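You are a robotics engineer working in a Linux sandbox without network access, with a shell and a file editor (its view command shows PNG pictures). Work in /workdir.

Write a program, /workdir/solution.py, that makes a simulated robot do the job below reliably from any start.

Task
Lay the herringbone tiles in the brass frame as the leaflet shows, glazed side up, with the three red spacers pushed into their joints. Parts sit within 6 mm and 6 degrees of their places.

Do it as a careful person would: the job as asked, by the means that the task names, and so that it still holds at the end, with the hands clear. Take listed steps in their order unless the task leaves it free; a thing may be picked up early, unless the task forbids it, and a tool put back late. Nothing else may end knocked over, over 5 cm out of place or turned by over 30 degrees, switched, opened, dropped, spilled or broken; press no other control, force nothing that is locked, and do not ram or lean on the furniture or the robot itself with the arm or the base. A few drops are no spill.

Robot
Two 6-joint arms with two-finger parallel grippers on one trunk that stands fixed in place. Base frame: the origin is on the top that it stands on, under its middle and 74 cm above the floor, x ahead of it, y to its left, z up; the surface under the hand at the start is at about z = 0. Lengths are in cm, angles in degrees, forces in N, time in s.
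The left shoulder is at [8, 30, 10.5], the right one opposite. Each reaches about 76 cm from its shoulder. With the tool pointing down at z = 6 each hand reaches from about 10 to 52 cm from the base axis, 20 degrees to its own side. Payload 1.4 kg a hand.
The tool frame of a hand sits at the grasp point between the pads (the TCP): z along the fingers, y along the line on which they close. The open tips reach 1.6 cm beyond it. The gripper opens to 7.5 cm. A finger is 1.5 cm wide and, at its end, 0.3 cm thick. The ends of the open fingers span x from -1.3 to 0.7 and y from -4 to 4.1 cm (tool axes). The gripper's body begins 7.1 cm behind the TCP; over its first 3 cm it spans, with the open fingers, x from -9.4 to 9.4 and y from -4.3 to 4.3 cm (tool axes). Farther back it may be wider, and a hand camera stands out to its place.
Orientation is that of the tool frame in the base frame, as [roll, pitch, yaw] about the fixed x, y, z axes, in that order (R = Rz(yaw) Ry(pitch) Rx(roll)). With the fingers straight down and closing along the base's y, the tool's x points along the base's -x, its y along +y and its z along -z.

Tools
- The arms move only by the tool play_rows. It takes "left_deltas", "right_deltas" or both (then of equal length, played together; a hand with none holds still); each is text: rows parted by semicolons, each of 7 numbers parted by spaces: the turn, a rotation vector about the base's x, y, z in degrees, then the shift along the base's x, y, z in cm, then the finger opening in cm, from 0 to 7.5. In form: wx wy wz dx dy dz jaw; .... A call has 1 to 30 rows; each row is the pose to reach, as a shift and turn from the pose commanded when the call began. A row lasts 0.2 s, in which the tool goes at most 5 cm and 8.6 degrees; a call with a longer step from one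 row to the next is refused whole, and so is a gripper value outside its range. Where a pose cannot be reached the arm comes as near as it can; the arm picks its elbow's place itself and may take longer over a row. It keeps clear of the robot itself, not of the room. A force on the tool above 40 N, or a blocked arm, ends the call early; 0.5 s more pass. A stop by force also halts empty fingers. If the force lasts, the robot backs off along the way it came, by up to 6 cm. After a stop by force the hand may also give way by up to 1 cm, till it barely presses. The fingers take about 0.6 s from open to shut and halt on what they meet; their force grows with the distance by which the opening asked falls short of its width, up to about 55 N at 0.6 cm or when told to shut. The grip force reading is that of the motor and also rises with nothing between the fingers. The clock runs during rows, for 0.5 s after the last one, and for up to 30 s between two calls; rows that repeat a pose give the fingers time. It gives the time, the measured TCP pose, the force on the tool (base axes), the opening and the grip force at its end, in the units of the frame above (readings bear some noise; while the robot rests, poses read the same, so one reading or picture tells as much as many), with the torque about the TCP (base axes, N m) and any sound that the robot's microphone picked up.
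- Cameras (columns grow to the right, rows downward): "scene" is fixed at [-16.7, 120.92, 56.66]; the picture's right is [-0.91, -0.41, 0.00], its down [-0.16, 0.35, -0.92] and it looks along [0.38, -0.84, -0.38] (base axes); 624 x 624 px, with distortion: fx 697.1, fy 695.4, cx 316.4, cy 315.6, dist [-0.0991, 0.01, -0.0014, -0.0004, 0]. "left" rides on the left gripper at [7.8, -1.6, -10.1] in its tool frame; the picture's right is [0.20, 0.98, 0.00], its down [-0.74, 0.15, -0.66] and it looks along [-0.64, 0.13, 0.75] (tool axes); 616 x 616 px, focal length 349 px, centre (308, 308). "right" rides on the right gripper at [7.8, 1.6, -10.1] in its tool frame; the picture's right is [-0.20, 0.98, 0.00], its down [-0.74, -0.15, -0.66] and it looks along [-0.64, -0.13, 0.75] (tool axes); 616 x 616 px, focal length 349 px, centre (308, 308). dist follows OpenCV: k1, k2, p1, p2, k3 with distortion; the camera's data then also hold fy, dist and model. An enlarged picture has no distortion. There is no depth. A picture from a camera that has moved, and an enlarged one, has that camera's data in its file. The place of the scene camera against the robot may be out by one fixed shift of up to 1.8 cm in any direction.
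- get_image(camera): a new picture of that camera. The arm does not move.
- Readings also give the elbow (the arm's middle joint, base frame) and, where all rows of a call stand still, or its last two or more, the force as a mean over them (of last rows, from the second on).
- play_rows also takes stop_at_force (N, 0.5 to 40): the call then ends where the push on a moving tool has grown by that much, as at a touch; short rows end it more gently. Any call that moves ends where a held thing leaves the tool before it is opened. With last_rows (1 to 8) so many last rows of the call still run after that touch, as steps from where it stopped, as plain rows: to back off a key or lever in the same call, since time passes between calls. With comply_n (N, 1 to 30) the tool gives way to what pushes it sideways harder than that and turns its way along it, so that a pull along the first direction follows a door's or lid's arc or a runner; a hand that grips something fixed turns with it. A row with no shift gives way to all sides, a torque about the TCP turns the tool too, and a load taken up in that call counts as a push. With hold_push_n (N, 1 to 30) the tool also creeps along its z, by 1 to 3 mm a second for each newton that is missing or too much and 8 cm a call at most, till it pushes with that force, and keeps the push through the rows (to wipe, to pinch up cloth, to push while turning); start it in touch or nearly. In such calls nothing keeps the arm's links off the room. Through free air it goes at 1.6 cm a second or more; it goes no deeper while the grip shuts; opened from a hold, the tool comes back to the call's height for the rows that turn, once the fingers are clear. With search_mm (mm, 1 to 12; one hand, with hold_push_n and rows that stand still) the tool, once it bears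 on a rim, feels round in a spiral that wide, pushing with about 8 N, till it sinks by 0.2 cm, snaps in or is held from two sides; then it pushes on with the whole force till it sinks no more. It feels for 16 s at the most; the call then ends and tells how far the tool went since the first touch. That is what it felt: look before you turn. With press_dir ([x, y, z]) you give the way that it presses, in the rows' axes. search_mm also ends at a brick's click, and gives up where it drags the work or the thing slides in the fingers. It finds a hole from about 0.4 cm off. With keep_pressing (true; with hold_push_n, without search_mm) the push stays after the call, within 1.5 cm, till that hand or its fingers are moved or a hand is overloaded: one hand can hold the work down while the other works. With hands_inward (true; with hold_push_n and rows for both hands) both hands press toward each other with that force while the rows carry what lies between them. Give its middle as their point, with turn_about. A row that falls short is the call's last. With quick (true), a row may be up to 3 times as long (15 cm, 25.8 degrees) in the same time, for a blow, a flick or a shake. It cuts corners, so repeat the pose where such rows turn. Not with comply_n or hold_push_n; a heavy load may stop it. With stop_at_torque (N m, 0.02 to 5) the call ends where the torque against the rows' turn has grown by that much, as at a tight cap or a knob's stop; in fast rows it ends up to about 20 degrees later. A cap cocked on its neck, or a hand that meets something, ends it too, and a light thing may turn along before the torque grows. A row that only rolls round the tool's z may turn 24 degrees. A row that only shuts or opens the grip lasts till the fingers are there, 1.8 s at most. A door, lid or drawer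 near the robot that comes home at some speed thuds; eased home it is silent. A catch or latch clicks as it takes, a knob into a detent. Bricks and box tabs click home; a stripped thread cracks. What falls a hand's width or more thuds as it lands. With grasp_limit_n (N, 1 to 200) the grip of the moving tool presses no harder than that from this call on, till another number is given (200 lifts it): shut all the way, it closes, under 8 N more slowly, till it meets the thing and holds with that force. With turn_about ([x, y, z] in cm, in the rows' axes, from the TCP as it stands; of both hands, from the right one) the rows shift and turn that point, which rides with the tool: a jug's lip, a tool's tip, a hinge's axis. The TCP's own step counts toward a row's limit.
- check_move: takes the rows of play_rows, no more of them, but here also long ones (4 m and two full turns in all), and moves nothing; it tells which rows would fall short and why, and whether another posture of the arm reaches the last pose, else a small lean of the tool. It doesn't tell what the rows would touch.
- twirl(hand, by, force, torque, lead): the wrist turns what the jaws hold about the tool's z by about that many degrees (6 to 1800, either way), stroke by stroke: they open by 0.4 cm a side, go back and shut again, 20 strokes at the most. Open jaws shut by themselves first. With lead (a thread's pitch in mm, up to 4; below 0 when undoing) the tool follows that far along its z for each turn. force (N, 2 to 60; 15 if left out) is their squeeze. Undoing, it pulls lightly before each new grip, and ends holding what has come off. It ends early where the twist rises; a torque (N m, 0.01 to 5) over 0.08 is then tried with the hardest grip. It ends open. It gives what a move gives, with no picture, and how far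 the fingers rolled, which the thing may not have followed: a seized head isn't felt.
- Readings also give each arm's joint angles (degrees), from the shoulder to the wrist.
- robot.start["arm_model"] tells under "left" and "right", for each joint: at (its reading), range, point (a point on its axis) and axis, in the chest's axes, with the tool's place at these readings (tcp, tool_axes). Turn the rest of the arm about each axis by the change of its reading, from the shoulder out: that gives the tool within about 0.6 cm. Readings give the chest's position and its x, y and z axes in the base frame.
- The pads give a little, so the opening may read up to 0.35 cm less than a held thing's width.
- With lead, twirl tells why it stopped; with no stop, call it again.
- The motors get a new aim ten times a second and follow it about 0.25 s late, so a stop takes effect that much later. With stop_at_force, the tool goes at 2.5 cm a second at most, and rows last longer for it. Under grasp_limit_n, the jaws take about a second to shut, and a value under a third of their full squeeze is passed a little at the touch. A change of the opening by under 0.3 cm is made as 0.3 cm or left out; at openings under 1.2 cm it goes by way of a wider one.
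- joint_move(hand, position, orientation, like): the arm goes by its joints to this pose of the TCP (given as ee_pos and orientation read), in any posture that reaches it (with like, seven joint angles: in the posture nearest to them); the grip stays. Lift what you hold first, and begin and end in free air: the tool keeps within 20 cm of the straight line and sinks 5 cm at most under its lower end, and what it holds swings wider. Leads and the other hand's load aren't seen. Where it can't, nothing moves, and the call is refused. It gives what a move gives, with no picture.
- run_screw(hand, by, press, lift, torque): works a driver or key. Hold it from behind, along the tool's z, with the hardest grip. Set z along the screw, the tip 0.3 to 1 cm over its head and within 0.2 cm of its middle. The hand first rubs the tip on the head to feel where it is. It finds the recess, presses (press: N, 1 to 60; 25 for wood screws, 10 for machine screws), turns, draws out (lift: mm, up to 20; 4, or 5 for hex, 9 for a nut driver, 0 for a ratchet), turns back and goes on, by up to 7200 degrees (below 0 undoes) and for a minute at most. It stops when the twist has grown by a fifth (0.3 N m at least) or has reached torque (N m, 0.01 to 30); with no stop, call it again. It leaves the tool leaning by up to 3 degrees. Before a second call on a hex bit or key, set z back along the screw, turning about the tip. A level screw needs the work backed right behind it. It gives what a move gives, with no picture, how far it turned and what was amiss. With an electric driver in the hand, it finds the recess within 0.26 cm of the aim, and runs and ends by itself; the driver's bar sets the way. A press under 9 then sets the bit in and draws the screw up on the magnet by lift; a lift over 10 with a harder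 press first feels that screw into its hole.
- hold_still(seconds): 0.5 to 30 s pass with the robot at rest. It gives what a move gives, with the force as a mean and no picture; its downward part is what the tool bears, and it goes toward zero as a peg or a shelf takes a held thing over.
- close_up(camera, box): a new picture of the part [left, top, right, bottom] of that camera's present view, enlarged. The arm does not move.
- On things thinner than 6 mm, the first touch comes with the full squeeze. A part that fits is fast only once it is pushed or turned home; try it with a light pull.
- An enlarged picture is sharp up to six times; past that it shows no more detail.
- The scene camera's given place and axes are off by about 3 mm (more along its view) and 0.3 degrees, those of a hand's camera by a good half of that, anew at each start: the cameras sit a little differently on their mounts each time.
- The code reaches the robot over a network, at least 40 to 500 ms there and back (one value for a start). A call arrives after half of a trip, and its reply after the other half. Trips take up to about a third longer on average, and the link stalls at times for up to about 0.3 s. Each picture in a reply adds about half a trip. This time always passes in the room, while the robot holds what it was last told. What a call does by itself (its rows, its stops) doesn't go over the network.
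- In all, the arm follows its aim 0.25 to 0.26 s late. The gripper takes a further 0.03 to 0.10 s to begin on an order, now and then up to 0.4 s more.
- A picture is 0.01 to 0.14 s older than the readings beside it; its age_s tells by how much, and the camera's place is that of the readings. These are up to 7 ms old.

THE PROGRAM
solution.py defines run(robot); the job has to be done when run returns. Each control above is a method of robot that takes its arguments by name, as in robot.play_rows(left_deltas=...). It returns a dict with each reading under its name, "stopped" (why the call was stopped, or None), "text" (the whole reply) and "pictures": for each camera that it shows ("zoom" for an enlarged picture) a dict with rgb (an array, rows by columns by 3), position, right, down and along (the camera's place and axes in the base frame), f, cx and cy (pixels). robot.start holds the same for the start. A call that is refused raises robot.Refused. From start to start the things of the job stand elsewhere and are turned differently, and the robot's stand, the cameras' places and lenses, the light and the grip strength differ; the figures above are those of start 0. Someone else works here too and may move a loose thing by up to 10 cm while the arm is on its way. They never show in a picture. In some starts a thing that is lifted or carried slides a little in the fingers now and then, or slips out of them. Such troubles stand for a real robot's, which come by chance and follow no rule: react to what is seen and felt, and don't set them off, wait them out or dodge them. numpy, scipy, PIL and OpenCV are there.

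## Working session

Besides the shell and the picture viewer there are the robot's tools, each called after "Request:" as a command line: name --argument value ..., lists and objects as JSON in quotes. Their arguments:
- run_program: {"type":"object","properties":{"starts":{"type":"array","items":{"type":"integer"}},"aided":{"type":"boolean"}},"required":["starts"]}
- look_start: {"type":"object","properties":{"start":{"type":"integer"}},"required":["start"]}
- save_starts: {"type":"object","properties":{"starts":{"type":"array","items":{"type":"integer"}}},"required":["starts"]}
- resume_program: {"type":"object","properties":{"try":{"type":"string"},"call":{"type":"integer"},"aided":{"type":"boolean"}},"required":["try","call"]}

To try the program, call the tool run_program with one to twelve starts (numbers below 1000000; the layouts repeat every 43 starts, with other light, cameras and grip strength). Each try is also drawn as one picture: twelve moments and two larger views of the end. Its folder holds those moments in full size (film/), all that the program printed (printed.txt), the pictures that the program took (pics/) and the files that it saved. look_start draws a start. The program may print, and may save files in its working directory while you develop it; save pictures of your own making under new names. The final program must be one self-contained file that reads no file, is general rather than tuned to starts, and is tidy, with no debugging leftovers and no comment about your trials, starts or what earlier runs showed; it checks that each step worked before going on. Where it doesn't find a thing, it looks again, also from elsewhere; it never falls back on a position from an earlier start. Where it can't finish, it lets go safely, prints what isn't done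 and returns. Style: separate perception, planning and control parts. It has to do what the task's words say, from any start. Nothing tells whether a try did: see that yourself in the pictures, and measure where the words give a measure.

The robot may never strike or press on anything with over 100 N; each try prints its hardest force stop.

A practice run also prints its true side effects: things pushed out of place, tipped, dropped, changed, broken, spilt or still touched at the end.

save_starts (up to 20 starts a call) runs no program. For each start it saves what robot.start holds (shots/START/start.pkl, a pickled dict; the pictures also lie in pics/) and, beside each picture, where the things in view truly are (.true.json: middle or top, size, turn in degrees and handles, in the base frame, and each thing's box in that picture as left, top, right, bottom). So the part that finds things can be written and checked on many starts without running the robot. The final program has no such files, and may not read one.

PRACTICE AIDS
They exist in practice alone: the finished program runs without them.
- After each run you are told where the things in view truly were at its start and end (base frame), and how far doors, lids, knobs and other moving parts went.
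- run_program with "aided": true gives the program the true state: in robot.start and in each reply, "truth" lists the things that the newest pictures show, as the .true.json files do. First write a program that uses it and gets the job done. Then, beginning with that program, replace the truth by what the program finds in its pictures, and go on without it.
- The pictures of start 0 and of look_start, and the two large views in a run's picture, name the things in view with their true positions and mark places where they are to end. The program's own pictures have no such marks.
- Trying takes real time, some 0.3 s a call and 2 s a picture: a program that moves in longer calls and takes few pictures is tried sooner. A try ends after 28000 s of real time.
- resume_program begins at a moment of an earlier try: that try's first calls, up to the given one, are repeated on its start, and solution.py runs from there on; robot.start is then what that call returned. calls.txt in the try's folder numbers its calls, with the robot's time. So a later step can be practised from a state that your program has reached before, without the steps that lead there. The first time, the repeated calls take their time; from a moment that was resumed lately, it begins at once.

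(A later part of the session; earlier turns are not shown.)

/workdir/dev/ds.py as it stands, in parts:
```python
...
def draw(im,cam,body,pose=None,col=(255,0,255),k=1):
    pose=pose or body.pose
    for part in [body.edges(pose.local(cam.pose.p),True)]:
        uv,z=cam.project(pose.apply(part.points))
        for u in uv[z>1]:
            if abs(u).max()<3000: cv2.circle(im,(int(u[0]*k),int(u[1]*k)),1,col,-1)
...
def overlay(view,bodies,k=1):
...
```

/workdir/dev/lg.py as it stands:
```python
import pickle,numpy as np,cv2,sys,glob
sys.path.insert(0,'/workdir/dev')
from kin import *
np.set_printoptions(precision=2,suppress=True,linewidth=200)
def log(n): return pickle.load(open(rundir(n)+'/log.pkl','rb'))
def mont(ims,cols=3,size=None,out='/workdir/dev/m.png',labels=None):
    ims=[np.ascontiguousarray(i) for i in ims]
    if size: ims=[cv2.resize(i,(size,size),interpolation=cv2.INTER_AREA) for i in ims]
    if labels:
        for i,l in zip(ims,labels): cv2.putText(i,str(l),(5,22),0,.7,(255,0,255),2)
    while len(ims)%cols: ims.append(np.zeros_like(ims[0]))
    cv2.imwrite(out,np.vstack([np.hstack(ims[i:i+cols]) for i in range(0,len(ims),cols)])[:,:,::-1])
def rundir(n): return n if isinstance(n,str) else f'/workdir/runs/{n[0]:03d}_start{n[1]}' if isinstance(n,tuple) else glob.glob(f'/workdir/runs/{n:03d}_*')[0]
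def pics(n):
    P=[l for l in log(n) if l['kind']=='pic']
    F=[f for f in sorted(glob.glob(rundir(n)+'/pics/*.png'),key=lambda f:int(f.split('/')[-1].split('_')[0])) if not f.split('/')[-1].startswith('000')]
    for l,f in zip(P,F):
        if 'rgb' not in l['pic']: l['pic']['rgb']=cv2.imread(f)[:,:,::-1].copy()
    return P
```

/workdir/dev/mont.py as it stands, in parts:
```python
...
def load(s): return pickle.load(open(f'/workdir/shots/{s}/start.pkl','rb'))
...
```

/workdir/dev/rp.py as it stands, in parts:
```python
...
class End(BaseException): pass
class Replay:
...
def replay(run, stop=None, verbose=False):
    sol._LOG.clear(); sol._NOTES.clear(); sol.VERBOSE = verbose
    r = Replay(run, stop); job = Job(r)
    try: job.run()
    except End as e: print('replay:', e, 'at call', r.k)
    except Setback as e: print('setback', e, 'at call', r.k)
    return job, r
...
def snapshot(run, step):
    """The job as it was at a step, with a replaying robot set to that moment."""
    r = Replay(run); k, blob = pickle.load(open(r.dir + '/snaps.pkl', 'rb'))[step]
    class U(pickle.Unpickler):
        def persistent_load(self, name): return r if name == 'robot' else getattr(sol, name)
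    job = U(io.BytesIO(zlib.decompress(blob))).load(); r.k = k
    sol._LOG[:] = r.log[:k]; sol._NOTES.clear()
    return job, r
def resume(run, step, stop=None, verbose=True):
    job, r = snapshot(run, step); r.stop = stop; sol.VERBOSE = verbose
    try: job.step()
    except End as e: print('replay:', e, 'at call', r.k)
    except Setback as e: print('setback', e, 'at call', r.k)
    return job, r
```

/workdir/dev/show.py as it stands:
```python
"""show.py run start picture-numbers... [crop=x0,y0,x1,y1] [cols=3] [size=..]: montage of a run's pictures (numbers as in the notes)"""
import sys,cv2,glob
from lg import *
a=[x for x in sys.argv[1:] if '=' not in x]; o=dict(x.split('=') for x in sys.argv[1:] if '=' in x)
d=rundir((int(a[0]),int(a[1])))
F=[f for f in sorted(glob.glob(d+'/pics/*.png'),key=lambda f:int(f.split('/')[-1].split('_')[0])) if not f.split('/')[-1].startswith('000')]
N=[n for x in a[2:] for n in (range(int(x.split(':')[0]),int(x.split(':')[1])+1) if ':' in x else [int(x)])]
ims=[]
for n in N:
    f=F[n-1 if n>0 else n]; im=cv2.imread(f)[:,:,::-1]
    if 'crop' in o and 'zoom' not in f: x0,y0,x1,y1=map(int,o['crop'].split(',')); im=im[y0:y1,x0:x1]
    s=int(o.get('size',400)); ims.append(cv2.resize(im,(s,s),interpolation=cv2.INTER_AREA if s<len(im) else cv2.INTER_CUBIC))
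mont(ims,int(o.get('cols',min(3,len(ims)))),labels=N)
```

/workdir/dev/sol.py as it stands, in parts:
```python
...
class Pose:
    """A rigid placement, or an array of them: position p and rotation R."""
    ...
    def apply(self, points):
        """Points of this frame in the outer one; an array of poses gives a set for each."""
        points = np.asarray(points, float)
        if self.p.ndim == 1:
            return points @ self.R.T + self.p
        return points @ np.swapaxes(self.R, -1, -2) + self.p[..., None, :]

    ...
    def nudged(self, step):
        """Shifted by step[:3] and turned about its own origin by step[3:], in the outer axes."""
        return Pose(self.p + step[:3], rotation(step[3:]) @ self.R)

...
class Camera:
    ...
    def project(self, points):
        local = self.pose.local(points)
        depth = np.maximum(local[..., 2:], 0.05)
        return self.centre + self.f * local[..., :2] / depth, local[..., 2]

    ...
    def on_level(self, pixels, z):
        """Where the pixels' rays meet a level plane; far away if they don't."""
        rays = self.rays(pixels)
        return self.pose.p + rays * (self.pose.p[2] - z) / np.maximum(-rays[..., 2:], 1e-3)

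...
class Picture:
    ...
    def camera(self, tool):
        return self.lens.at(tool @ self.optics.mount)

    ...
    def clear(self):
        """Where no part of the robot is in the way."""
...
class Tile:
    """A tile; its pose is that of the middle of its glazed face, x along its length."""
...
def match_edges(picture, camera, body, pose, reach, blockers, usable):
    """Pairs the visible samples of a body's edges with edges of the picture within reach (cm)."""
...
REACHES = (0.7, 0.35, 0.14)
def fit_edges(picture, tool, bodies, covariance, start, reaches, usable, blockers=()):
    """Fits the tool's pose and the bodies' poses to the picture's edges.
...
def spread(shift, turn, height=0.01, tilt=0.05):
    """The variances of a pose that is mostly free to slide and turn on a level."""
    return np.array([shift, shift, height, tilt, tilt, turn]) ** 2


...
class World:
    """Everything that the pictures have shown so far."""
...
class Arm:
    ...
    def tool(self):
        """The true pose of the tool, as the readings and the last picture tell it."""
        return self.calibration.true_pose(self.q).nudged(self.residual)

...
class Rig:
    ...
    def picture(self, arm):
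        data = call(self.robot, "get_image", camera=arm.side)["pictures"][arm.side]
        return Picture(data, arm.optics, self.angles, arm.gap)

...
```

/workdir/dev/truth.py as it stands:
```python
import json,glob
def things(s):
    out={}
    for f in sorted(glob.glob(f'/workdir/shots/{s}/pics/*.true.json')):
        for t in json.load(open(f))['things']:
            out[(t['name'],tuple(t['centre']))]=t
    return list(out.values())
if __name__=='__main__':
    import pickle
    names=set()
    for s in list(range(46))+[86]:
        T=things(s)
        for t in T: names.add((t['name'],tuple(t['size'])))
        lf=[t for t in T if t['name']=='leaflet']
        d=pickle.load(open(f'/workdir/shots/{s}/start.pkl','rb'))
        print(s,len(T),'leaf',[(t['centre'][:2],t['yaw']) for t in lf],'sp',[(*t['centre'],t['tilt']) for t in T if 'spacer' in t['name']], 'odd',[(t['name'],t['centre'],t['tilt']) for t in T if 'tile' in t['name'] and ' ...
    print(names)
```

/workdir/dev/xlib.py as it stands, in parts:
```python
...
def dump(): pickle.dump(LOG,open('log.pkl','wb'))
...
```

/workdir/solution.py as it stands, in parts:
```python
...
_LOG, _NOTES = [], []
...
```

```bash
cd /workdir/dev; cat > ov.py <<'EOF'
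"""ov.py run start picture-numbers [crop=] [size=] [cols=] [v=1]: replay from the step before, overlays of the map after each picture"""
from rp import *
import ds,sol
a=[x for x in sys.argv[1:] if '=' not in x]; o=dict(x.split('=') for x in sys.argv[1:] if '=' in x)
N=[n for x in a[2:] for n in (range(int(x.split(':')[0]),int(x.split(':')[1])+1) if ':' in x else [int(x)])]
old=World.digest; ims=[]; lab=[]; run=(int(a[0]),int(a[1]))
npic=lambda: sum(l[0] in ("get_image","close_up") for l in sol._LOG)
of=sol.fit_edges
def fe(*a):
    f=of(*a)
    if npic() in N and 'v' in o: print(npic(),f.step[:6],[(str(b)[:8],s.visible,round(float(s.share),2),s.sides.tolist()) for b,s in zip(a[2],f.support)])
    return f
sol.fit_edges=fe
def dg(self,p,held=None):
    v,seen=old(self,p,held); n=npic()
    if n in N and self.surveyed and n not in lab:
        im=ds.overlay(v,self.belief.bodies+self.spacers,2)
        if held is not None and isinstance(held,Tile): ds.draw(im,v.camera,held,v.tool@held.pose,(0,255,0),2)
        x0,y0,x1,y1=map(int,o.get('crop','0,0,616,616').split(',')); ims.append(im[2*y0:2*y1,2*x0:2*x1]); lab.append(n)
        if n>=max(N): raise End()
    return v,seen
World.digest=dg
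L=Replay(run).log; S=pickle.load(open(rundir(run)+'/snaps.pkl','rb')); P=[sum(l[0] in ("get_image","close_up") for l in L[:k]) for k,_ in S]
for step in sorted({max(i for i,p in enumerate(P) if p<n) for n in N}): resume(run,step,verbose=False)
mont(ims,int(o.get('cols',min(2,len(ims)))),int(o.get('size',600)),labels=lab)
EOF
python ov.py 16 0 34:36 crop=180,120,440,380 cols=3 size=520 v=1 | cut -c1-200 | head -14; sed -n '/^def match_edges/,/^def fit_edges/p' ../src/p2_pictures.py; grep -n "^REACHES" ../src/*.py; cat ../src/p4_belief.py | sed -n '1,60p'
```

```text
34 [ 0.02  0.07  0.03  0.25  0.03 -0.24] [('<sol.Fra', 86, 0.78, [39, 28, 0, 0]), ('long tea', 4, 1.0, [0, 4, 0, 0])]
34 [ 0.01  0.07  0.04  0.27 -0.02 -0.24] [('<sol.Fra', 86, 0.78, [39, 28, 0, 0])]
34 [-0.    0.01 -0.14  0.02 -0.03  0.  ] [('square t', 60, 0.73, [12, 12, 9, 11])]
34 [-0.    0.01  0.03  0.02 -0.01  0.  ] [('square t', 60, 0.65, [4, 12, 13, 10])]
34 [ 0.    0.    0.08  0.01 -0.03  0.  ] [('square t', 48, 0.71, [12, 11, 0, 11])]
34 [-0.    0.    0.36  0.05 -0.04  0.  ] [('square t', 60, 0.92, [12, 12, 19, 12])]
34 [ 0.07  0.11 -0.09  0.28 -0.09 -0.22] [('<sol.Fra', 77, 0.88, [39, 29, 0, 0]), ('square t', 60, 0.73, [12, 12, 9, 11])]
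35 [ 0.11  0.11 -0.19  0.5  -0.05  0.11] [('<sol.Fra', 77, 1.0, [39, 32, 0, 6]), ('long tea', 0, 0.0, [0, 0, 0, 0]), ('square t', 60, 0.72, [12, 12, 7, 12])]
35 [ 0.11  0.11 -0.19  0.5  -0.05  0.11] [('<sol.Fra', 77, 1.0, [39, 32, 0, 6]), ('square t', 60, 0.72, [12, 12, 7, 12])]
36 [-0.17  0.08  0.06  0.16 -0.06 -0.13] [('<sol.Fra', 72, 0.94, [36, 32, 0, 0]), ('long tea', 60, 0.97, [22, 24, 0, 12]), ('square t', 50, 0.36, [0, 10, 8, 0])]
36 [-0.12  0.07  0.05  0.33  0.04 -0.13] [('<sol.Fra', 76, 0.95, [40, 32, 0, 0]), ('long tea', 60, 0.97, [22, 24, 0, 12])]
36 [-0.   -0.   -0.03 -0.01  0.02  0.  ] [('square t', 50, 0.62, [0, 11, 20, 0])]
36 [-0.   -0.    0.04 -0.   -0.04  0.  ] [('square t', 37, 0.62, [5, 10, 2, 6])]
36 [-0.01  0.    0.01  0.    0.01  0.  ] [('square t', 45, 0.93, [0, 12, 22, 8])]
def match_edges(picture, camera, body, pose, reach, blockers, usable):
    """Pairs the visible samples of a body's edges with edges of the picture within reach (cm)."""
    edge = body.edges(pose.local(camera.pose.p), reach < 0.2)
    pixels, depth = camera.project(pose.apply(edge.points))
    tangent = unit(camera.project(pose.apply(edge.points + 0.01 * edge.along))[0] - pixels)
    normals = tangent[:, ::-1] * [1, -1]
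    scale = ((camera.project(pose.apply(edge.points + 0.01 * edge.outward))[0] - pixels) * normals).sum(1) / 0.01
    normals *= np.sign(scale)[:, None]
    span = np.clip(np.abs(scale) * reach, 0, 40) + 2.0
    visible = (depth > 2) & (np.abs(scale) > 1.5)
    for offset in (-1.0, 0.0, 1.0):
        visible &= sample(usable, pixels + offset * normals * np.minimum(span, 3.5)[:, None], 0) > 0
    for box in blockers:
        visible &= ~box.hides(camera.pose.p, pose.apply(edge.points + 0.06 * UP))
    edge = Edge(*(values[visible] for values in edge))
    pixels, normals, tangent, span = (values[visible] for values in (pixels, normals, tangent, span))
    if not visible.any():
        return Match(edge.points, pixels, normals, edge.side, edge.slack, np.zeros(0, bool))
    limit = np.ceil(span.max())
    offsets = np.clip(np.arange(-limit, limit + 0.1, 0.5), -span[:, None], span[:, None])
    probes = (pixels[:, None, None] + offsets[:, None, :, None] * normals[:, None, None]
              + np.array([-1.5, 0, 1.5])[:, None, None] * tangent[:, None, None])
    probes = np.clip(probes, 0.6, np.array(picture.raw.shape[1::-1]) - 0.6)
    index, found = body.locate_edge(picture, probes, edge.share)
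    offset = 0.5 * index - limit
    pixels = pixels + offset[:, None] * normals
    found &= (np.abs(offset) < span - 0.4) & (sample(usable, pixels, 0) > 0)
    return Match(edge.points, pixels, normals, edge.side, edge.slack, found)


def edge_errors(camera, pose, match):
    """The samples' distances from their edges in pixels, and how they change as the points move."""
    points = pose.apply(match.points)
    local = camera.pose.local(points)
    flat = local[:, :2] / local[:, 2:]
    errors = ((camera.centre + camera.f * flat - match.pixels) * match.normals).sum(1)
    slope = np.column_stack([match.normals, -(flat * match.normals).sum(1)]) * camera.f / local[:, 2:]
    return errors, points, slope @ camera.pose.R.T


def motion_slopes(points, slopes, pivot):
    return np.hstack([slopes, np.radians(np.cross(points - pivot, slopes))])


Support = namedtuple("Support", "visible share sides")
Fit = namedtuple("Fit", "step covariance support")
REACHES = (0.7, 0.35, 0.14)


def fit_edges(picture, tool, bodies, covariance, start, reaches, usable, blockers=()):
../src/p2_pictures.py:379:REACHES = (0.7, 0.35, 0.14)
# ======================================================================================
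# Perception: the joint estimate of the arms' errors and the things' poses
# ======================================================================================

def spread(shift, turn, height=0.01, tilt=0.05):
    """The variances of a pose that is mostly free to slide and turn on a level."""
    return np.array([shift, shift, height, tilt, tilt, turn]) ** 2


class Belief:
    """A Kalman filter over both arms' calibrations and the poses of the frame and the tiles."""
    WOBBLE = np.repeat([0.1, 0.25], 3) ** 2

    def __init__(self, calibration=None):
        self.calibration = calibration or {side: Calibration(side) for side in SIGN}
        self.bodies = []
        self.covariance = np.diag(np.tile(Calibration.SPREAD ** 2, 2))

    def rows(self, part):
        size = len(Calibration.SPREAD)
        if isinstance(part, str):
            return np.arange(size) + size * list(SIGN).index(part)
        return np.arange(6) + 2 * size + 6 * self.bodies.index(part)

    def add(self, body, variances):
        self.bodies.append(body)
        self.covariance = np.pad(self.covariance, (0, 6))
        self.loosen(body, variances)

    def remove(self, body):
        rows = self.rows(body)
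        self.covariance = np.delete(np.delete(self.covariance, rows, 0), rows, 1)
        self.bodies.remove(body)

    def loosen(self, part, variances):
        rows = self.rows(part)
        self.covariance[rows, rows] += variances

    def relate(self, side, q, bodies):
        """How the poses of a tool and some bodies depend on the state, and their covariance."""
        link = np.zeros((6 + 6 * len(bodies), len(self.covariance)))
        link[:6, self.rows(side)] = self.calibration[side].jacobian(q)
        for k, body in enumerate(bodies):
            link[6 * k + 6:6 * k + 12, self.rows(body)] = np.eye(6)
        covariance = link @ self.covariance @ link.T
        covariance[:6, :6] += np.diag(self.WOBBLE)
        return link, covariance

    def absorb(self, link, before, change, after):
        """Takes over a change of the linked values and of their covariance."""
        gain = self.covariance @ link.T @ np.linalg.inv(before)
        step = gain @ change
        self.covariance = self.covariance - gain @ (before - after) @ gain.T
        self.covariance = (self.covariance + self.covariance.T) / 2
        for side, calibration in self.calibration.items():
            calibration.values = calibration.values + step[self.rows(side)]
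        for body in self.bodies:
            body.pose = body.pose.nudged(step[self.rows(body)])

    def doubts(self, side, q, bodies):
```

View /workdir/dev/m.png

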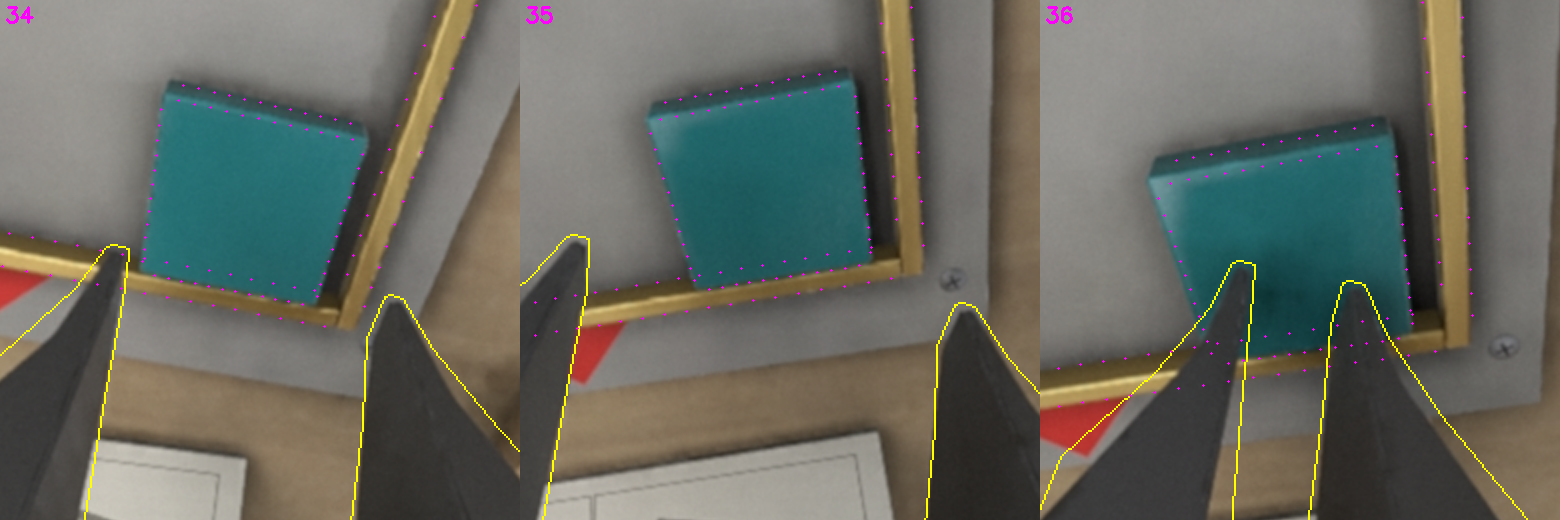

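```bash
cd /workdir/dev; cat > t12.py <<'EOF'
from rp import *
import ds
job,r=snapshot((16,0),4)
views=[]; old=World.digest
def dg(self,p,held=None):
    v,s=old(self,p,held); views.append((v,[t for t in self.tiles if not t.long and t.colour=='teal' and t.pose.p[2]>2][0].pose)); return v,s
World.digest=dg
try: job.step()
except Setback as e: print(e)
ims=[]
for v,pose in views:
    t=Tile('teal',False,None); t.sightings=1
    for dz in (0,.3):
        t.pose=Pose(v.camera.on_level(v.camera.project(pose.p)[0],2.4+dz),pose.R)
        f=fit_edges(v.picture,v.tool,[t],np.diag(np.r_[[1e-6]*6,spread(1,5,.5,.05)]),np.zeros(12),REACHES,v.picture.clear)
        print(dz,t.pose.nudged(f.step[6:]).p,f.support[0])
    im=cv2.resize(v.picture.raw,None,fx=5,fy=5,interpolation=cv2.INTER_CUBIC); t.pose=t.pose.nudged(f.step[6:])
    m=match_edges(v.picture,v.camera,t,t.pose,.14,[],v.picture.clear.astype(np.uint8))
    for p,q,fd in zip(v.camera.project(t.pose.apply(m.points))[0],m.pixels,m.found):
        cv2.circle(im,tuple((p*5).astype(int)),2,(255,0,255),-1)
        if fd: cv2.circle(im,tuple((q*5).astype(int)),2,(255,255,0),-1)
    c=(v.camera.project(t.pose.p)[0]*5).astype(int); ims.append(im[c[1]-400:c[1]+400,c[0]-400:c[0]+400])
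mont(ims,2)
EOF
python t12.py
```

```text
the square teal tile doesn't show under the fingers
0 [37.57 16.84  2.31] Support(visible=60, share=np.float64(0.6166666666666667), sides=array([12, 11,  5,  9]))
0.3 [37.55 16.84  2.35] Support(visible=60, share=np.float64(0.65), sides=array([12, 12,  5, 10]))
0 [38.03 16.87  1.7 ] Support(visible=51, share=np.float64(0.7058823529411765), sides=array([ 7,  9, 20,  0]))
0.3 [38.04 16.87  1.67] Support(visible=50, share=np.float64(0.74), sides=array([ 6, 10, 21,  0]))
```

View /workdir/dev/m.png

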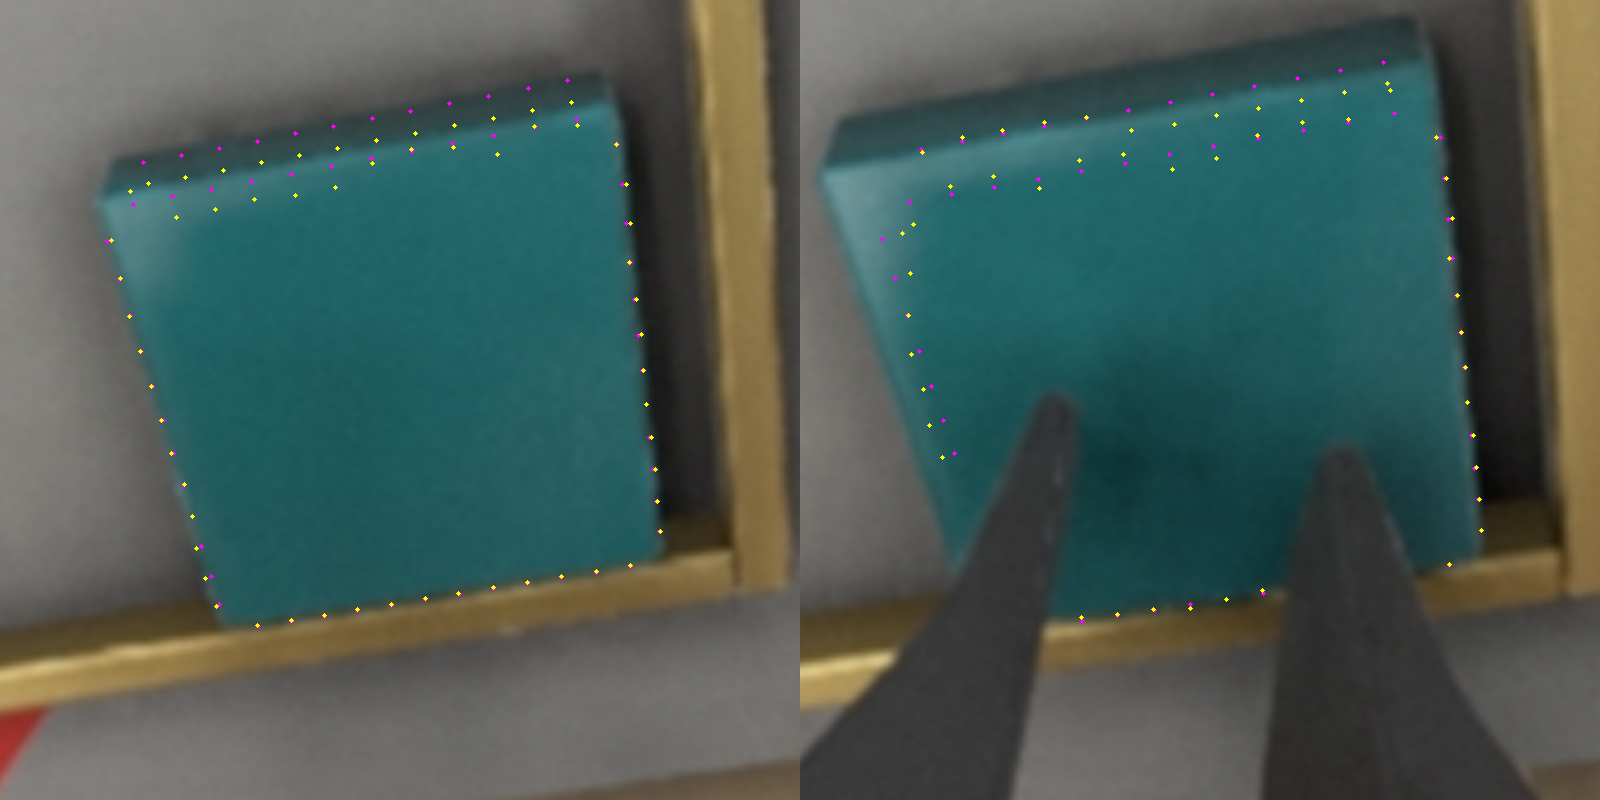

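```bash
cd /workdir/dev; grep -E "SETBACK|NUDGE|nudged|PLACED|STAGED|PUT AWAY|FETCH" ../runs/016_start3/notes.txt | cut -c1-120 | sed -n '1,48p'; python show.py 16 3 161 162 163 164 186 187 cols=3 size=500 crop=100,40,520,460
```

```text
[81 p29] PLACED square teal tile [ 0.26  0.09 -0.02 -0.29  6.6  -0.42]
[81 p29] NUDGE square teal tile [ 0.26  0.09 -0.02 -0.29  6.6  -0.42] [-0.26 -0.1   0.02  0.48 -6.59  0.41] 0.4666666666
[116 p44] nudged [-0.01  0.1   0.   -0.08 -0.17 -0.36]
[146 p51] PLACED square white tile [-0.06 -0.08  0.01 -0.09 -0.17  0.44]
[158 p53] SETBACK the square teal tile can't be laid as it is held
[168 p56] PUT AWAY square teal tile [ 27.92 -53.94   1.1 ] 0.018617736123733318
[198 p64] PLACED square teal tile [ 0.05 -0.05  0.   -0.09 -0.16  0.2 ]
[219 p69] PLACED long white tile [ 0.07 -0.09  0.01 -0.1  -0.18  0.72]
[257 p77] PLACED long teal tile [-0.32  0.    0.36 -0.03  6.69  0.73]
[257 p77] NUDGE long teal tile [-0.32  0.    0.36 -0.03  6.69  0.73] [-0.    0.25 -0.36  6.68  0.25 -0.12] 0.04067415805
[292 p92] nudged [-0.37 -0.09  0.39  1.83  7.32 -1.05]
[292 p92] NUDGE long teal tile [-0.37 -0.09  0.39  1.83  7.32 -1.05] [-0.1   0.28 -0.39  7.38 -1.59  1.66] 0.34901093690
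[327 p107] nudged [-0.35 -0.04  0.43  0.59  6.78 -0.25]
[327 p107] NUDGE long teal tile [-0.35 -0.04  0.43  0.59  6.78 -0.25] [-0.04  0.27 -0.43  6.8  -0.36  0.87] 0.1232501780
[362 p122] nudged [-0.23 -0.02  0.5  -0.11  6.15  0.39]
[362 p122] NUDGE long teal tile [-0.23 -0.02  0.5  -0.11  6.15  0.39] [-0.03  0.15 -0.5   6.14  0.31  0.23] 0.0547459302
[398 p138] nudged [-0.23 -0.03  0.01 -0.19  0.08  0.23]
[438 p147] PLACED long white tile [ 0.14 -0.13  0.01 -0.08 -0.18 -0.61]
[451 p149] SETBACK the long teal tile can't be laid as it is held
[462 p152] PUT AWAY long teal tile [ 33.96 -47.82   1.1 ] 0.006333869970441027
[501 p161] PLACED long teal tile [ 0.03  0.24 -0.   -0.18  0.06  0.25]
[508 p164] SETBACK the long white tile doesn't show where it was
[524 p172] NUDGE long teal tile [ 0.27  0.2   0.02 -0.19  0.06  0.36] [ 0.24 -0.31 -0.02  0.05  0.19 -0.4 ] 0.0
[552 p183] nudged [-0.05 -0.02  0.   -0.16  0.06 -0.05]
[552 p183] NUDGE long white tile [ 0.08 -0.32  0.2   2.33 -0.72  0.73] [-0.08  0.24 -0.2  -2.36  0.62  0.76] None
[552 p183] nudged [ 0.08 -0.32  0.2   2.33 -0.72  0.73]
[552 p183] NUDGE long white tile [ 0.08 -0.32  0.2   2.33 -0.72  0.73] [-0.08  0.24 -0.2  -2.36  0.62  0.76] None
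[552 p183] nudged [ 0.08 -0.32  0.2   2.33 -0.72  0.73]
[552 p183] NUDGE long white tile [ 0.08 -0.32  0.2   2.33 -0.72  0.73] [-0.08  0.24 -0.2  -2.36  0.62  0.76] None
[552 p183] nudged [ 0.08 -0.32  0.2   2.33 -0.72  0.73]
[552 p183] NUDGE long white tile [ 0.08 -0.32  0.2   2.33 -0.72  0.73] [-0.08  0.24 -0.2  -2.36  0.62  0.76] None
[552 p183] nudged [ 0.08 -0.32  0.2   2.33 -0.72  0.73]
[552 p183] NUDGE long white tile [ 0.08 -0.32  0.2   2.33 -0.72  0.73] [-0.08  0.24 -0.2  -2.36  0.62  0.76] None
[552 p183] nudged [ 0.08 -0.32  0.2   2.33 -0.72  0.73]
[561 p187] SETBACK the long white tile doesn't show where it was
[586 p196] SETBACK the fingers didn't close on the long white tile
[587 p196] NUDGE long white tile [ 0.05  0.22  0.02 -0.06 -0.21  0.1 ] [-0.04 -0.26 -0.02  0.06  0.21 -0.36] 0.002123026
[622 p211] nudged [ 0.11  0.    0.   -0.05 -0.2   0.  ]
[622 p211] FETCH long teal tile [ 38.19 -29.18   3.08] [ 27.19 -29.18   3.08] -0.00048756694662410727
[634 p215] SETBACK the long teal tile doesn't show where it was
[646 p221] SETBACK the long white tile doesn't show where it was
[662 p228] NUDGE long teal tile [-0.14  0.19 -0.02  0.15  0.32 -1.54] [ 0.21  0.1   0.02  0.33 -0.14  1.9 ] 2.55
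[679 p234] nudged [-0.04 -0.06  0.01 -0.2   0.06 -0.1 ]
[688 p238] SETBACK the long teal tile doesn't show where it was
[704 p246] FETCH long teal tile [ 41.07 -31.9    2.38] [ 35.57 -41.43   2.38] -3.9701201173833955
[717 p250] SETBACK the long teal tile doesn't show where it was
[748 p260] STAGED long teal tile [ 33.85 -51.87   1.1 ] 0.01
[774 p266] SETBACK the square white tile can't be laid as it is held
```

View /workdir/dev/m.png

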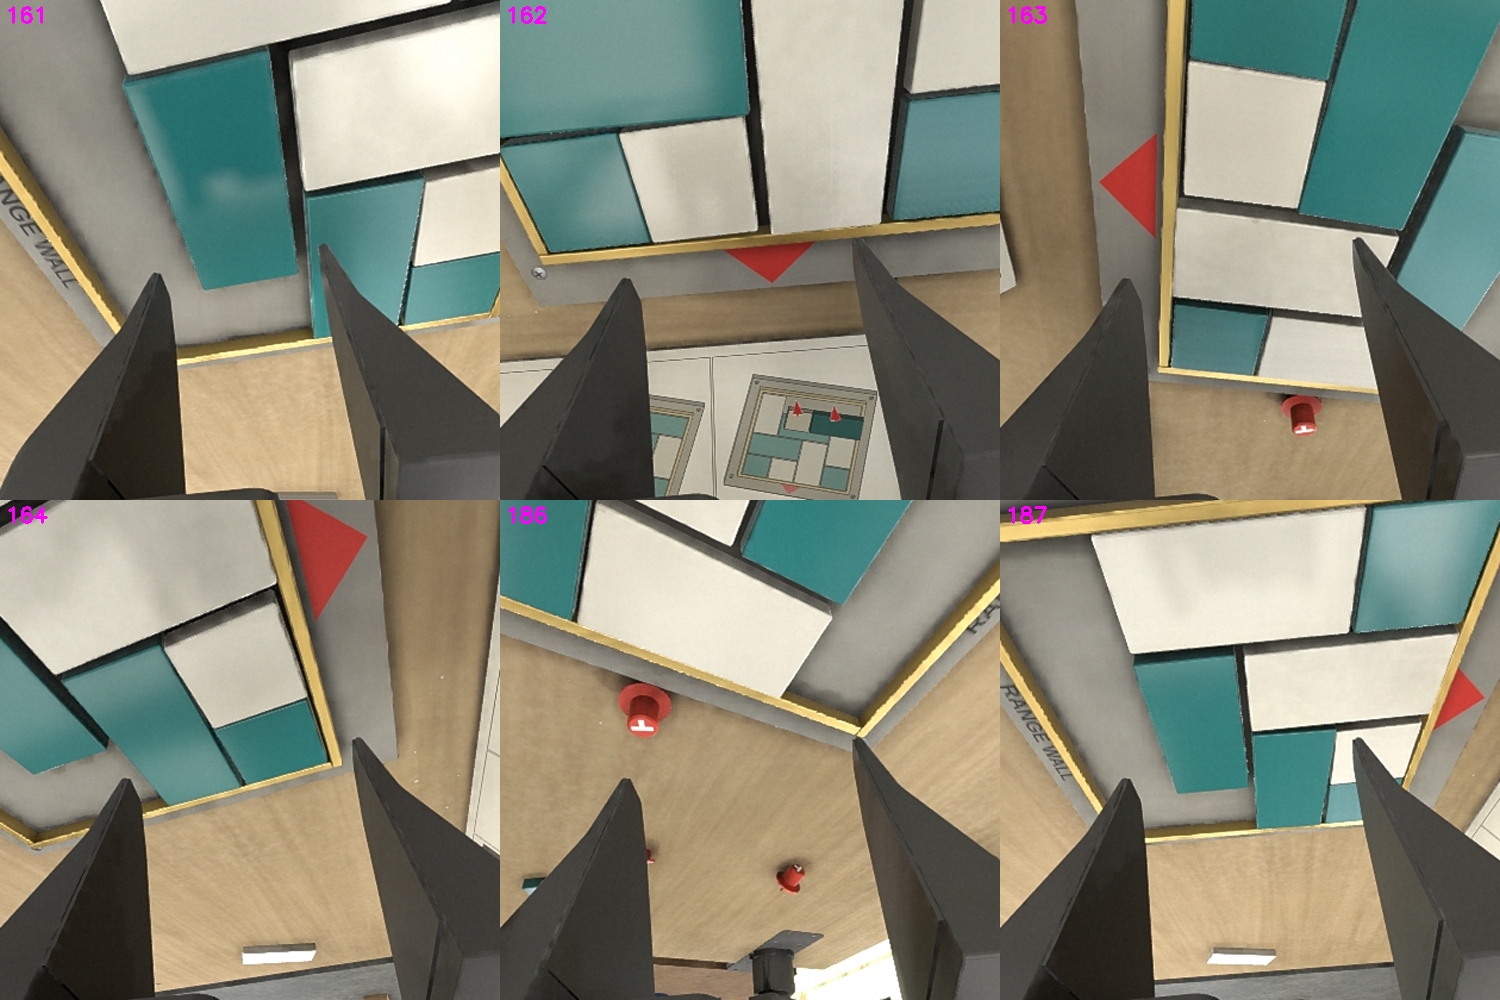

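```bash
cd /workdir/dev; cat > mk.py <<'EOF'
"""mk.py run starts: cases (picture, pre-state, truth) from an exact replay with the run's own code"""
import sys,importlib.util,glob
run,start=int(sys.argv[1]),int(sys.argv[2])
spec=importlib.util.spec_from_file_location('sol','/workdir/runs/%03d_start%d/solution.py'%(run,start)); m=importlib.util.module_from_spec(spec); sys.modules['sol']=m; spec.loader.exec_module(m)
from rp import *
cases=[]; old=World.digest; oh=sol.measure_held_tile; heldprior={}
def mh(p,t): heldprior['p']=t.pose; ok=oh(p,t); heldprior['ok']=ok; return ok
sol.measure_held_tile=mh
def dg(self,p,held=None):
    if not self.surveyed: return old(self,p,held)
    pre=zlib.compress(pickle.dumps((self,held)),1); v,seen=old(self,p,held)
    k=max(i for i,l in enumerate(sol._LOG) if l[0]=='get_image')
    cases.append(dict(run=(run,start),k=k,n=sum(l[0] in('get_image','close_up') for l in sol._LOG[:k+1]),pre=pre,tool=(v.tool.p,v.tool.R),frame=(self.frame.pose.p,self.frame.pose.R),
        heldprior=(heldprior['p'].p,heldprior['p'].R) if isinstance(held,Tile) else None))
    return v,seen
World.digest=dg
job,r=replay((run,start))
pickle.dump((cases,{s:a.optics for s,a in job.rig.arms.items()}),open('/workdir/cases/%d_%d.pkl'%(run,start),'wb')); print(run,start,len(cases),r.k,len(r.log))
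EOF
mkdir -p ../cases; export OMP_NUM_THREADS=1; (python mk.py 16 3 & (python mk.py 16 0; python mk.py 16 4; python mk.py 16 8); wait); sed -n '/^class Picture/,/^Edge = /p' ../src/p2_pictures.py | head -120
```

```text
class Picture:
    """A hand camera's picture with the state of the robot at that moment."""

    def __init__(self, data, optics, angles, gap):
        self.raw, self.optics, self.side = np.asarray(data["rgb"]), optics, optics.side
        self.lens = Camera(Pose(), data["f"], (data["cx"], data["cy"]))
        self.angles, self.q, self.gap = angles, angles[optics.side], gap

    def camera(self, tool):
        return self.lens.at(tool @ self.optics.mount)

    @cached_property
    def rgb(self):
        return cv2.GaussianBlur(self.raw.astype(np.float32), (0, 0), 0.6) * self.optics.gains

    @cached_property
    def tones(self):
        """Red and blue against green, and brightness, as logarithms; blown-out pixels are white."""
        logs = np.log(cv2.GaussianBlur(self.rgb, (0, 0), 0.7) + 3)
        keep = np.clip((252.0 - self.raw.min(2)) / 12, 0, 1).astype(np.float32)
        return (logs[..., 0] - logs[..., 1]) * keep, (logs[..., 2] - logs[..., 1]) * keep, logs[..., 1]

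    @cached_property
    def redness(self):
        return self.rgb @ np.array([1, -2, 1], np.float32)

    @cached_property
    def level(self):
        """The brightness of the table, or of the picture where little of the table shows."""
        red, blue, bright = self.tones
        wood = (np.hypot(red - WOOD_CAST[0], blue - WOOD_CAST[2]) < 0.07) & self.clear
        return np.median(bright[wood if wood.sum() > 3000 else self.clear])

    @cached_property
    def colours(self):
        red, blue, bright = self.tones
        lit = bright > self.level - 0.55
        grey = (red - blue < 0.2) & (red - blue > -0.2) & (np.abs(red) < 0.11)
        return {"teal": (red < -0.16) & (blue > -0.2) & (blue < 0.25) & (bright > np.log(18)),
                "white": grey & lit,
                "bright": grey & (bright > self.level + 0.2),
                "grey": grey,
                "green": red < -0.16,
                "wood": (np.abs(red - WOOD_CAST[0]) < 0.1) & (np.abs(blue - WOOD_CAST[2]) < 0.11),
                "red": (self.redness > 0.3 * self.rgb[..., 1] + 4) & (red > 0.25),
                "brass": (blue < -0.36) & (red < 0.25) & (red > 0.0) & (bright > self.level - 0.9)}

    @cached_property
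    def fingers(self):
        mask = np.zeros(self.raw.shape[:2], np.uint8)
        for hull in gripper_hulls(self.gap):
            fill_hull(mask, self.camera(Pose()), hull)
        return grow(mask, int(3 * self.lens.f / 350))

    @cached_property
    def clear(self):
        """Where no part of the robot is in the way."""
        camera = self.camera(tool_pose(self.side, self.q))
        mask = self.fingers.astype(np.uint8)
        ball = unit(grid([-1, 0, 1], [-1, 0, 1], [-1, 0, 1]))
        for side, q in self.angles.items():
            centres, radii = arm_balls(side, q)
            parts = slice(0, 8 if side == self.side else None)
            for centre, radius in zip(centres[parts], radii[parts]):
                fill_hull(mask, camera, centre + ball * (radius + (0.6 if side != self.side else 1.5)))
            for hull in gripper_hulls(WIDE_OPEN) * (side != self.side):
                fill_hull(mask, camera, tool_pose(side, q).apply(hull))
        return mask == 0


# ======================================================================================
# Perception: things with straight edges
# ======================================================================================

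# Samples along an edge, in a body's axes. Slack tells how far, in cm, the picture may show it
# off its place; it shows as the first change of colour that is this share of the strongest.
Edge = namedtuple("Edge", "side points along outward slack share")Traceback (most recent call last):
  File "/workdir/dev/mk.py", line 17, in <module>
    job,r=replay((run,start))
          ~~~~~~^^^^^^^^^^^^^
  File "/workdir/dev/rp.py", line 33, in replay
    r = Replay(run, stop); job = Job(r)
  File "/workdir/dev/rp.py", line 10, in __init__
    self.dir = d = rundir(run); self.start, self.log = pickle.load(open(d + '/log.pkl', 'rb'))
                   ~~~~~~^^^^^
  File "/workdir/dev/lg.py", line 13, in rundir
    def rundir(n): return n if isinstance(n,str) else f'/workdir/runs/{n[0]:03d}_start{n[1]}' if isinstance(n,tuple) else glob.glob(f'/workdir/runs/{n:03d}_*')[0]
                                                                      ^^^^^^^^^^
TypeError: unsupported format string passed to function.__format__
Traceback (most recent call last):
  File "/workdir/dev/mk.py", line 17, in <module>
    job,r=replay((run,start))
          ~~~~~~^^^^^^^^^^^^^
  File "/workdir/dev/rp.py", line 33, in replay
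    r = Replay(run, stop); job = Job(r)
  File "/workdir/dev/rp.py", line 10, in __init__
    self.dir = d = rundir(run); self.start, self.log = pickle.load(open(d + '/log.pkl', 'rb'))
                   ~~~~~~^^^^^
  File "/workdir/dev/lg.py", line 13, in rundir
    def rundir(n): return n if isinstance(n,str) else f'/workdir/runs/{n[0]:03d}_start{n[1]}' if isinstance(n,tuple) else glob.glob(f'/workdir/runs/{n:03d}_*')[0]
                                                                      ^^^^^^^^^^
TypeError: unsupported format string passed to function.__format__
Traceback (most recent call last):
  File "/workdir/dev/mk.py", line 17, in <module>
    job,r=replay((run,start))
          ~~~~~~^^^^^^^^^^^^^
  File "/workdir/dev/rp.py", line 33, in replay
    r = Replay(run, stop); job = Job(r)
  File "/workdir/dev/rp.py", line 10, in __init__
    self.dir = d = rundir(run); self.start, self.log = pickle.load(open(d + '/log.pkl', 'rb'))
                   ~~~~~~^^^^^
  File "/workdir/dev/lg.py", line 13, in rundir
    def rundir(n): return n if isinstance(n,str) else f'/workdir/runs/{n[0]:03d}_start{n[1]}' if isinstance(n,tuple) else glob.glob(f'/workdir/runs/{n:03d}_*')[0]
                                                                      ^^^^^^^^^^
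TypeError: unsupported format string passed to function.__format__
Traceback (most recent call last):
  File "/workdir/dev/mk.py", line 17, in <module>
    job,r=replay((run,start))
          ~~~~~~^^^^^^^^^^^^^
  File "/workdir/dev/rp.py", line 33, in replay
    r = Replay(run, stop); job = Job(r)
  File "/workdir/dev/rp.py", line 10, in __init__
    self.dir = d = rundir(run); self.start, self.log = pickle.load(open(d + '/log.pkl', 'rb'))
                   ~~~~~~^^^^^
  File "/workdir/dev/lg.py", line 13, in rundir
    def rundir(n): return n if isinstance(n,str) else f'/workdir/runs/{n[0]:03d}_start{n[1]}' if isinstance(n,tuple) else glob.glob(f'/workdir/runs/{n:03d}_*')[0]
                                                                      ^^^^^^^^^^
TypeError: unsupported format string passed to function.__format__
```

```bash
cd /workdir/dev; sed -i 's/^run,start=int/RUN,START=int/; s/%(run,start)/%(RUN,START)/g; s/run=(run,start)/run=(RUN,START)/; s/replay((run,start))/replay((RUN,START))/; s/print(run,start/print(RUN,START/' mk.py; export OMP_NUM_THREADS=1; (python mk.py 16 3 & (python mk.py 16 0; python mk.py 16 4; python mk.py 16 8); wait) 2>&1 | tail -8; sed -n '/^class Frame/,/^Match/p' ../src/p2_pictures.py | sed -n '14,60p'
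```

```text
Not done: the teal tile at row 0.5, column 3.5; the teal tile at row 3.5, column 1.0; the white tile at row 3.5, column 2.5; the spacer at row 1, column 1; the spacer at row 2, column 2; the spacer at row 3, column 3. Last trouble: no clear way for the right arm.
16 0 217 708 709
Done: the ten tiles are laid and the three spacers are in their joints.
16 4 156 680 681
Done: the ten tiles are laid and the three spacers are in their joints.
16 3 685 2375 2376
Done: the ten tiles are laid and the three spacers are in their joints.
16 8 304 1201 1202

    def edges(self, eye=UP, fine=False):
        """The outline of each brass bar as seen from the eye."""
        edges = []
        for side in range(4):
            out = eye @ about_z(90.0 * side)[:, 0]
            edges += [straight_edge(side, RIM_INNER, BOARD_TOP if out < RIM_INNER else RIM_TOP, 9.6, 32, -1),
                      straight_edge(side, RIM_OUTER, RIM_TOP if out < RIM_OUTER else BOARD_TOP, 10.0, 32)]
        return joined(edges)

    @staticmethod
    def borne_out(support, *_):
        return support.share > 0.5 and support.visible > 24

    @staticmethod
    def locate_edge(picture, pixels, _):
        """The steepest fall of yellow tone."""
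        profile = sample(picture.rgb, pixels).mean(1)
        fall = -np.gradient(np.log(profile + 8) @ [0.5, 0.5, -1], axis=1)
        index = fall[:, 1:-1].argmax(1) + 1
        return steepest_near(-np.gradient(profile @ [0.5, 0.5, -1], axis=1), index), fall.max(1) > 0.025


Match = namedtuple("Match", "points pixels normals side slack found", defaults=[None] * 3)
```

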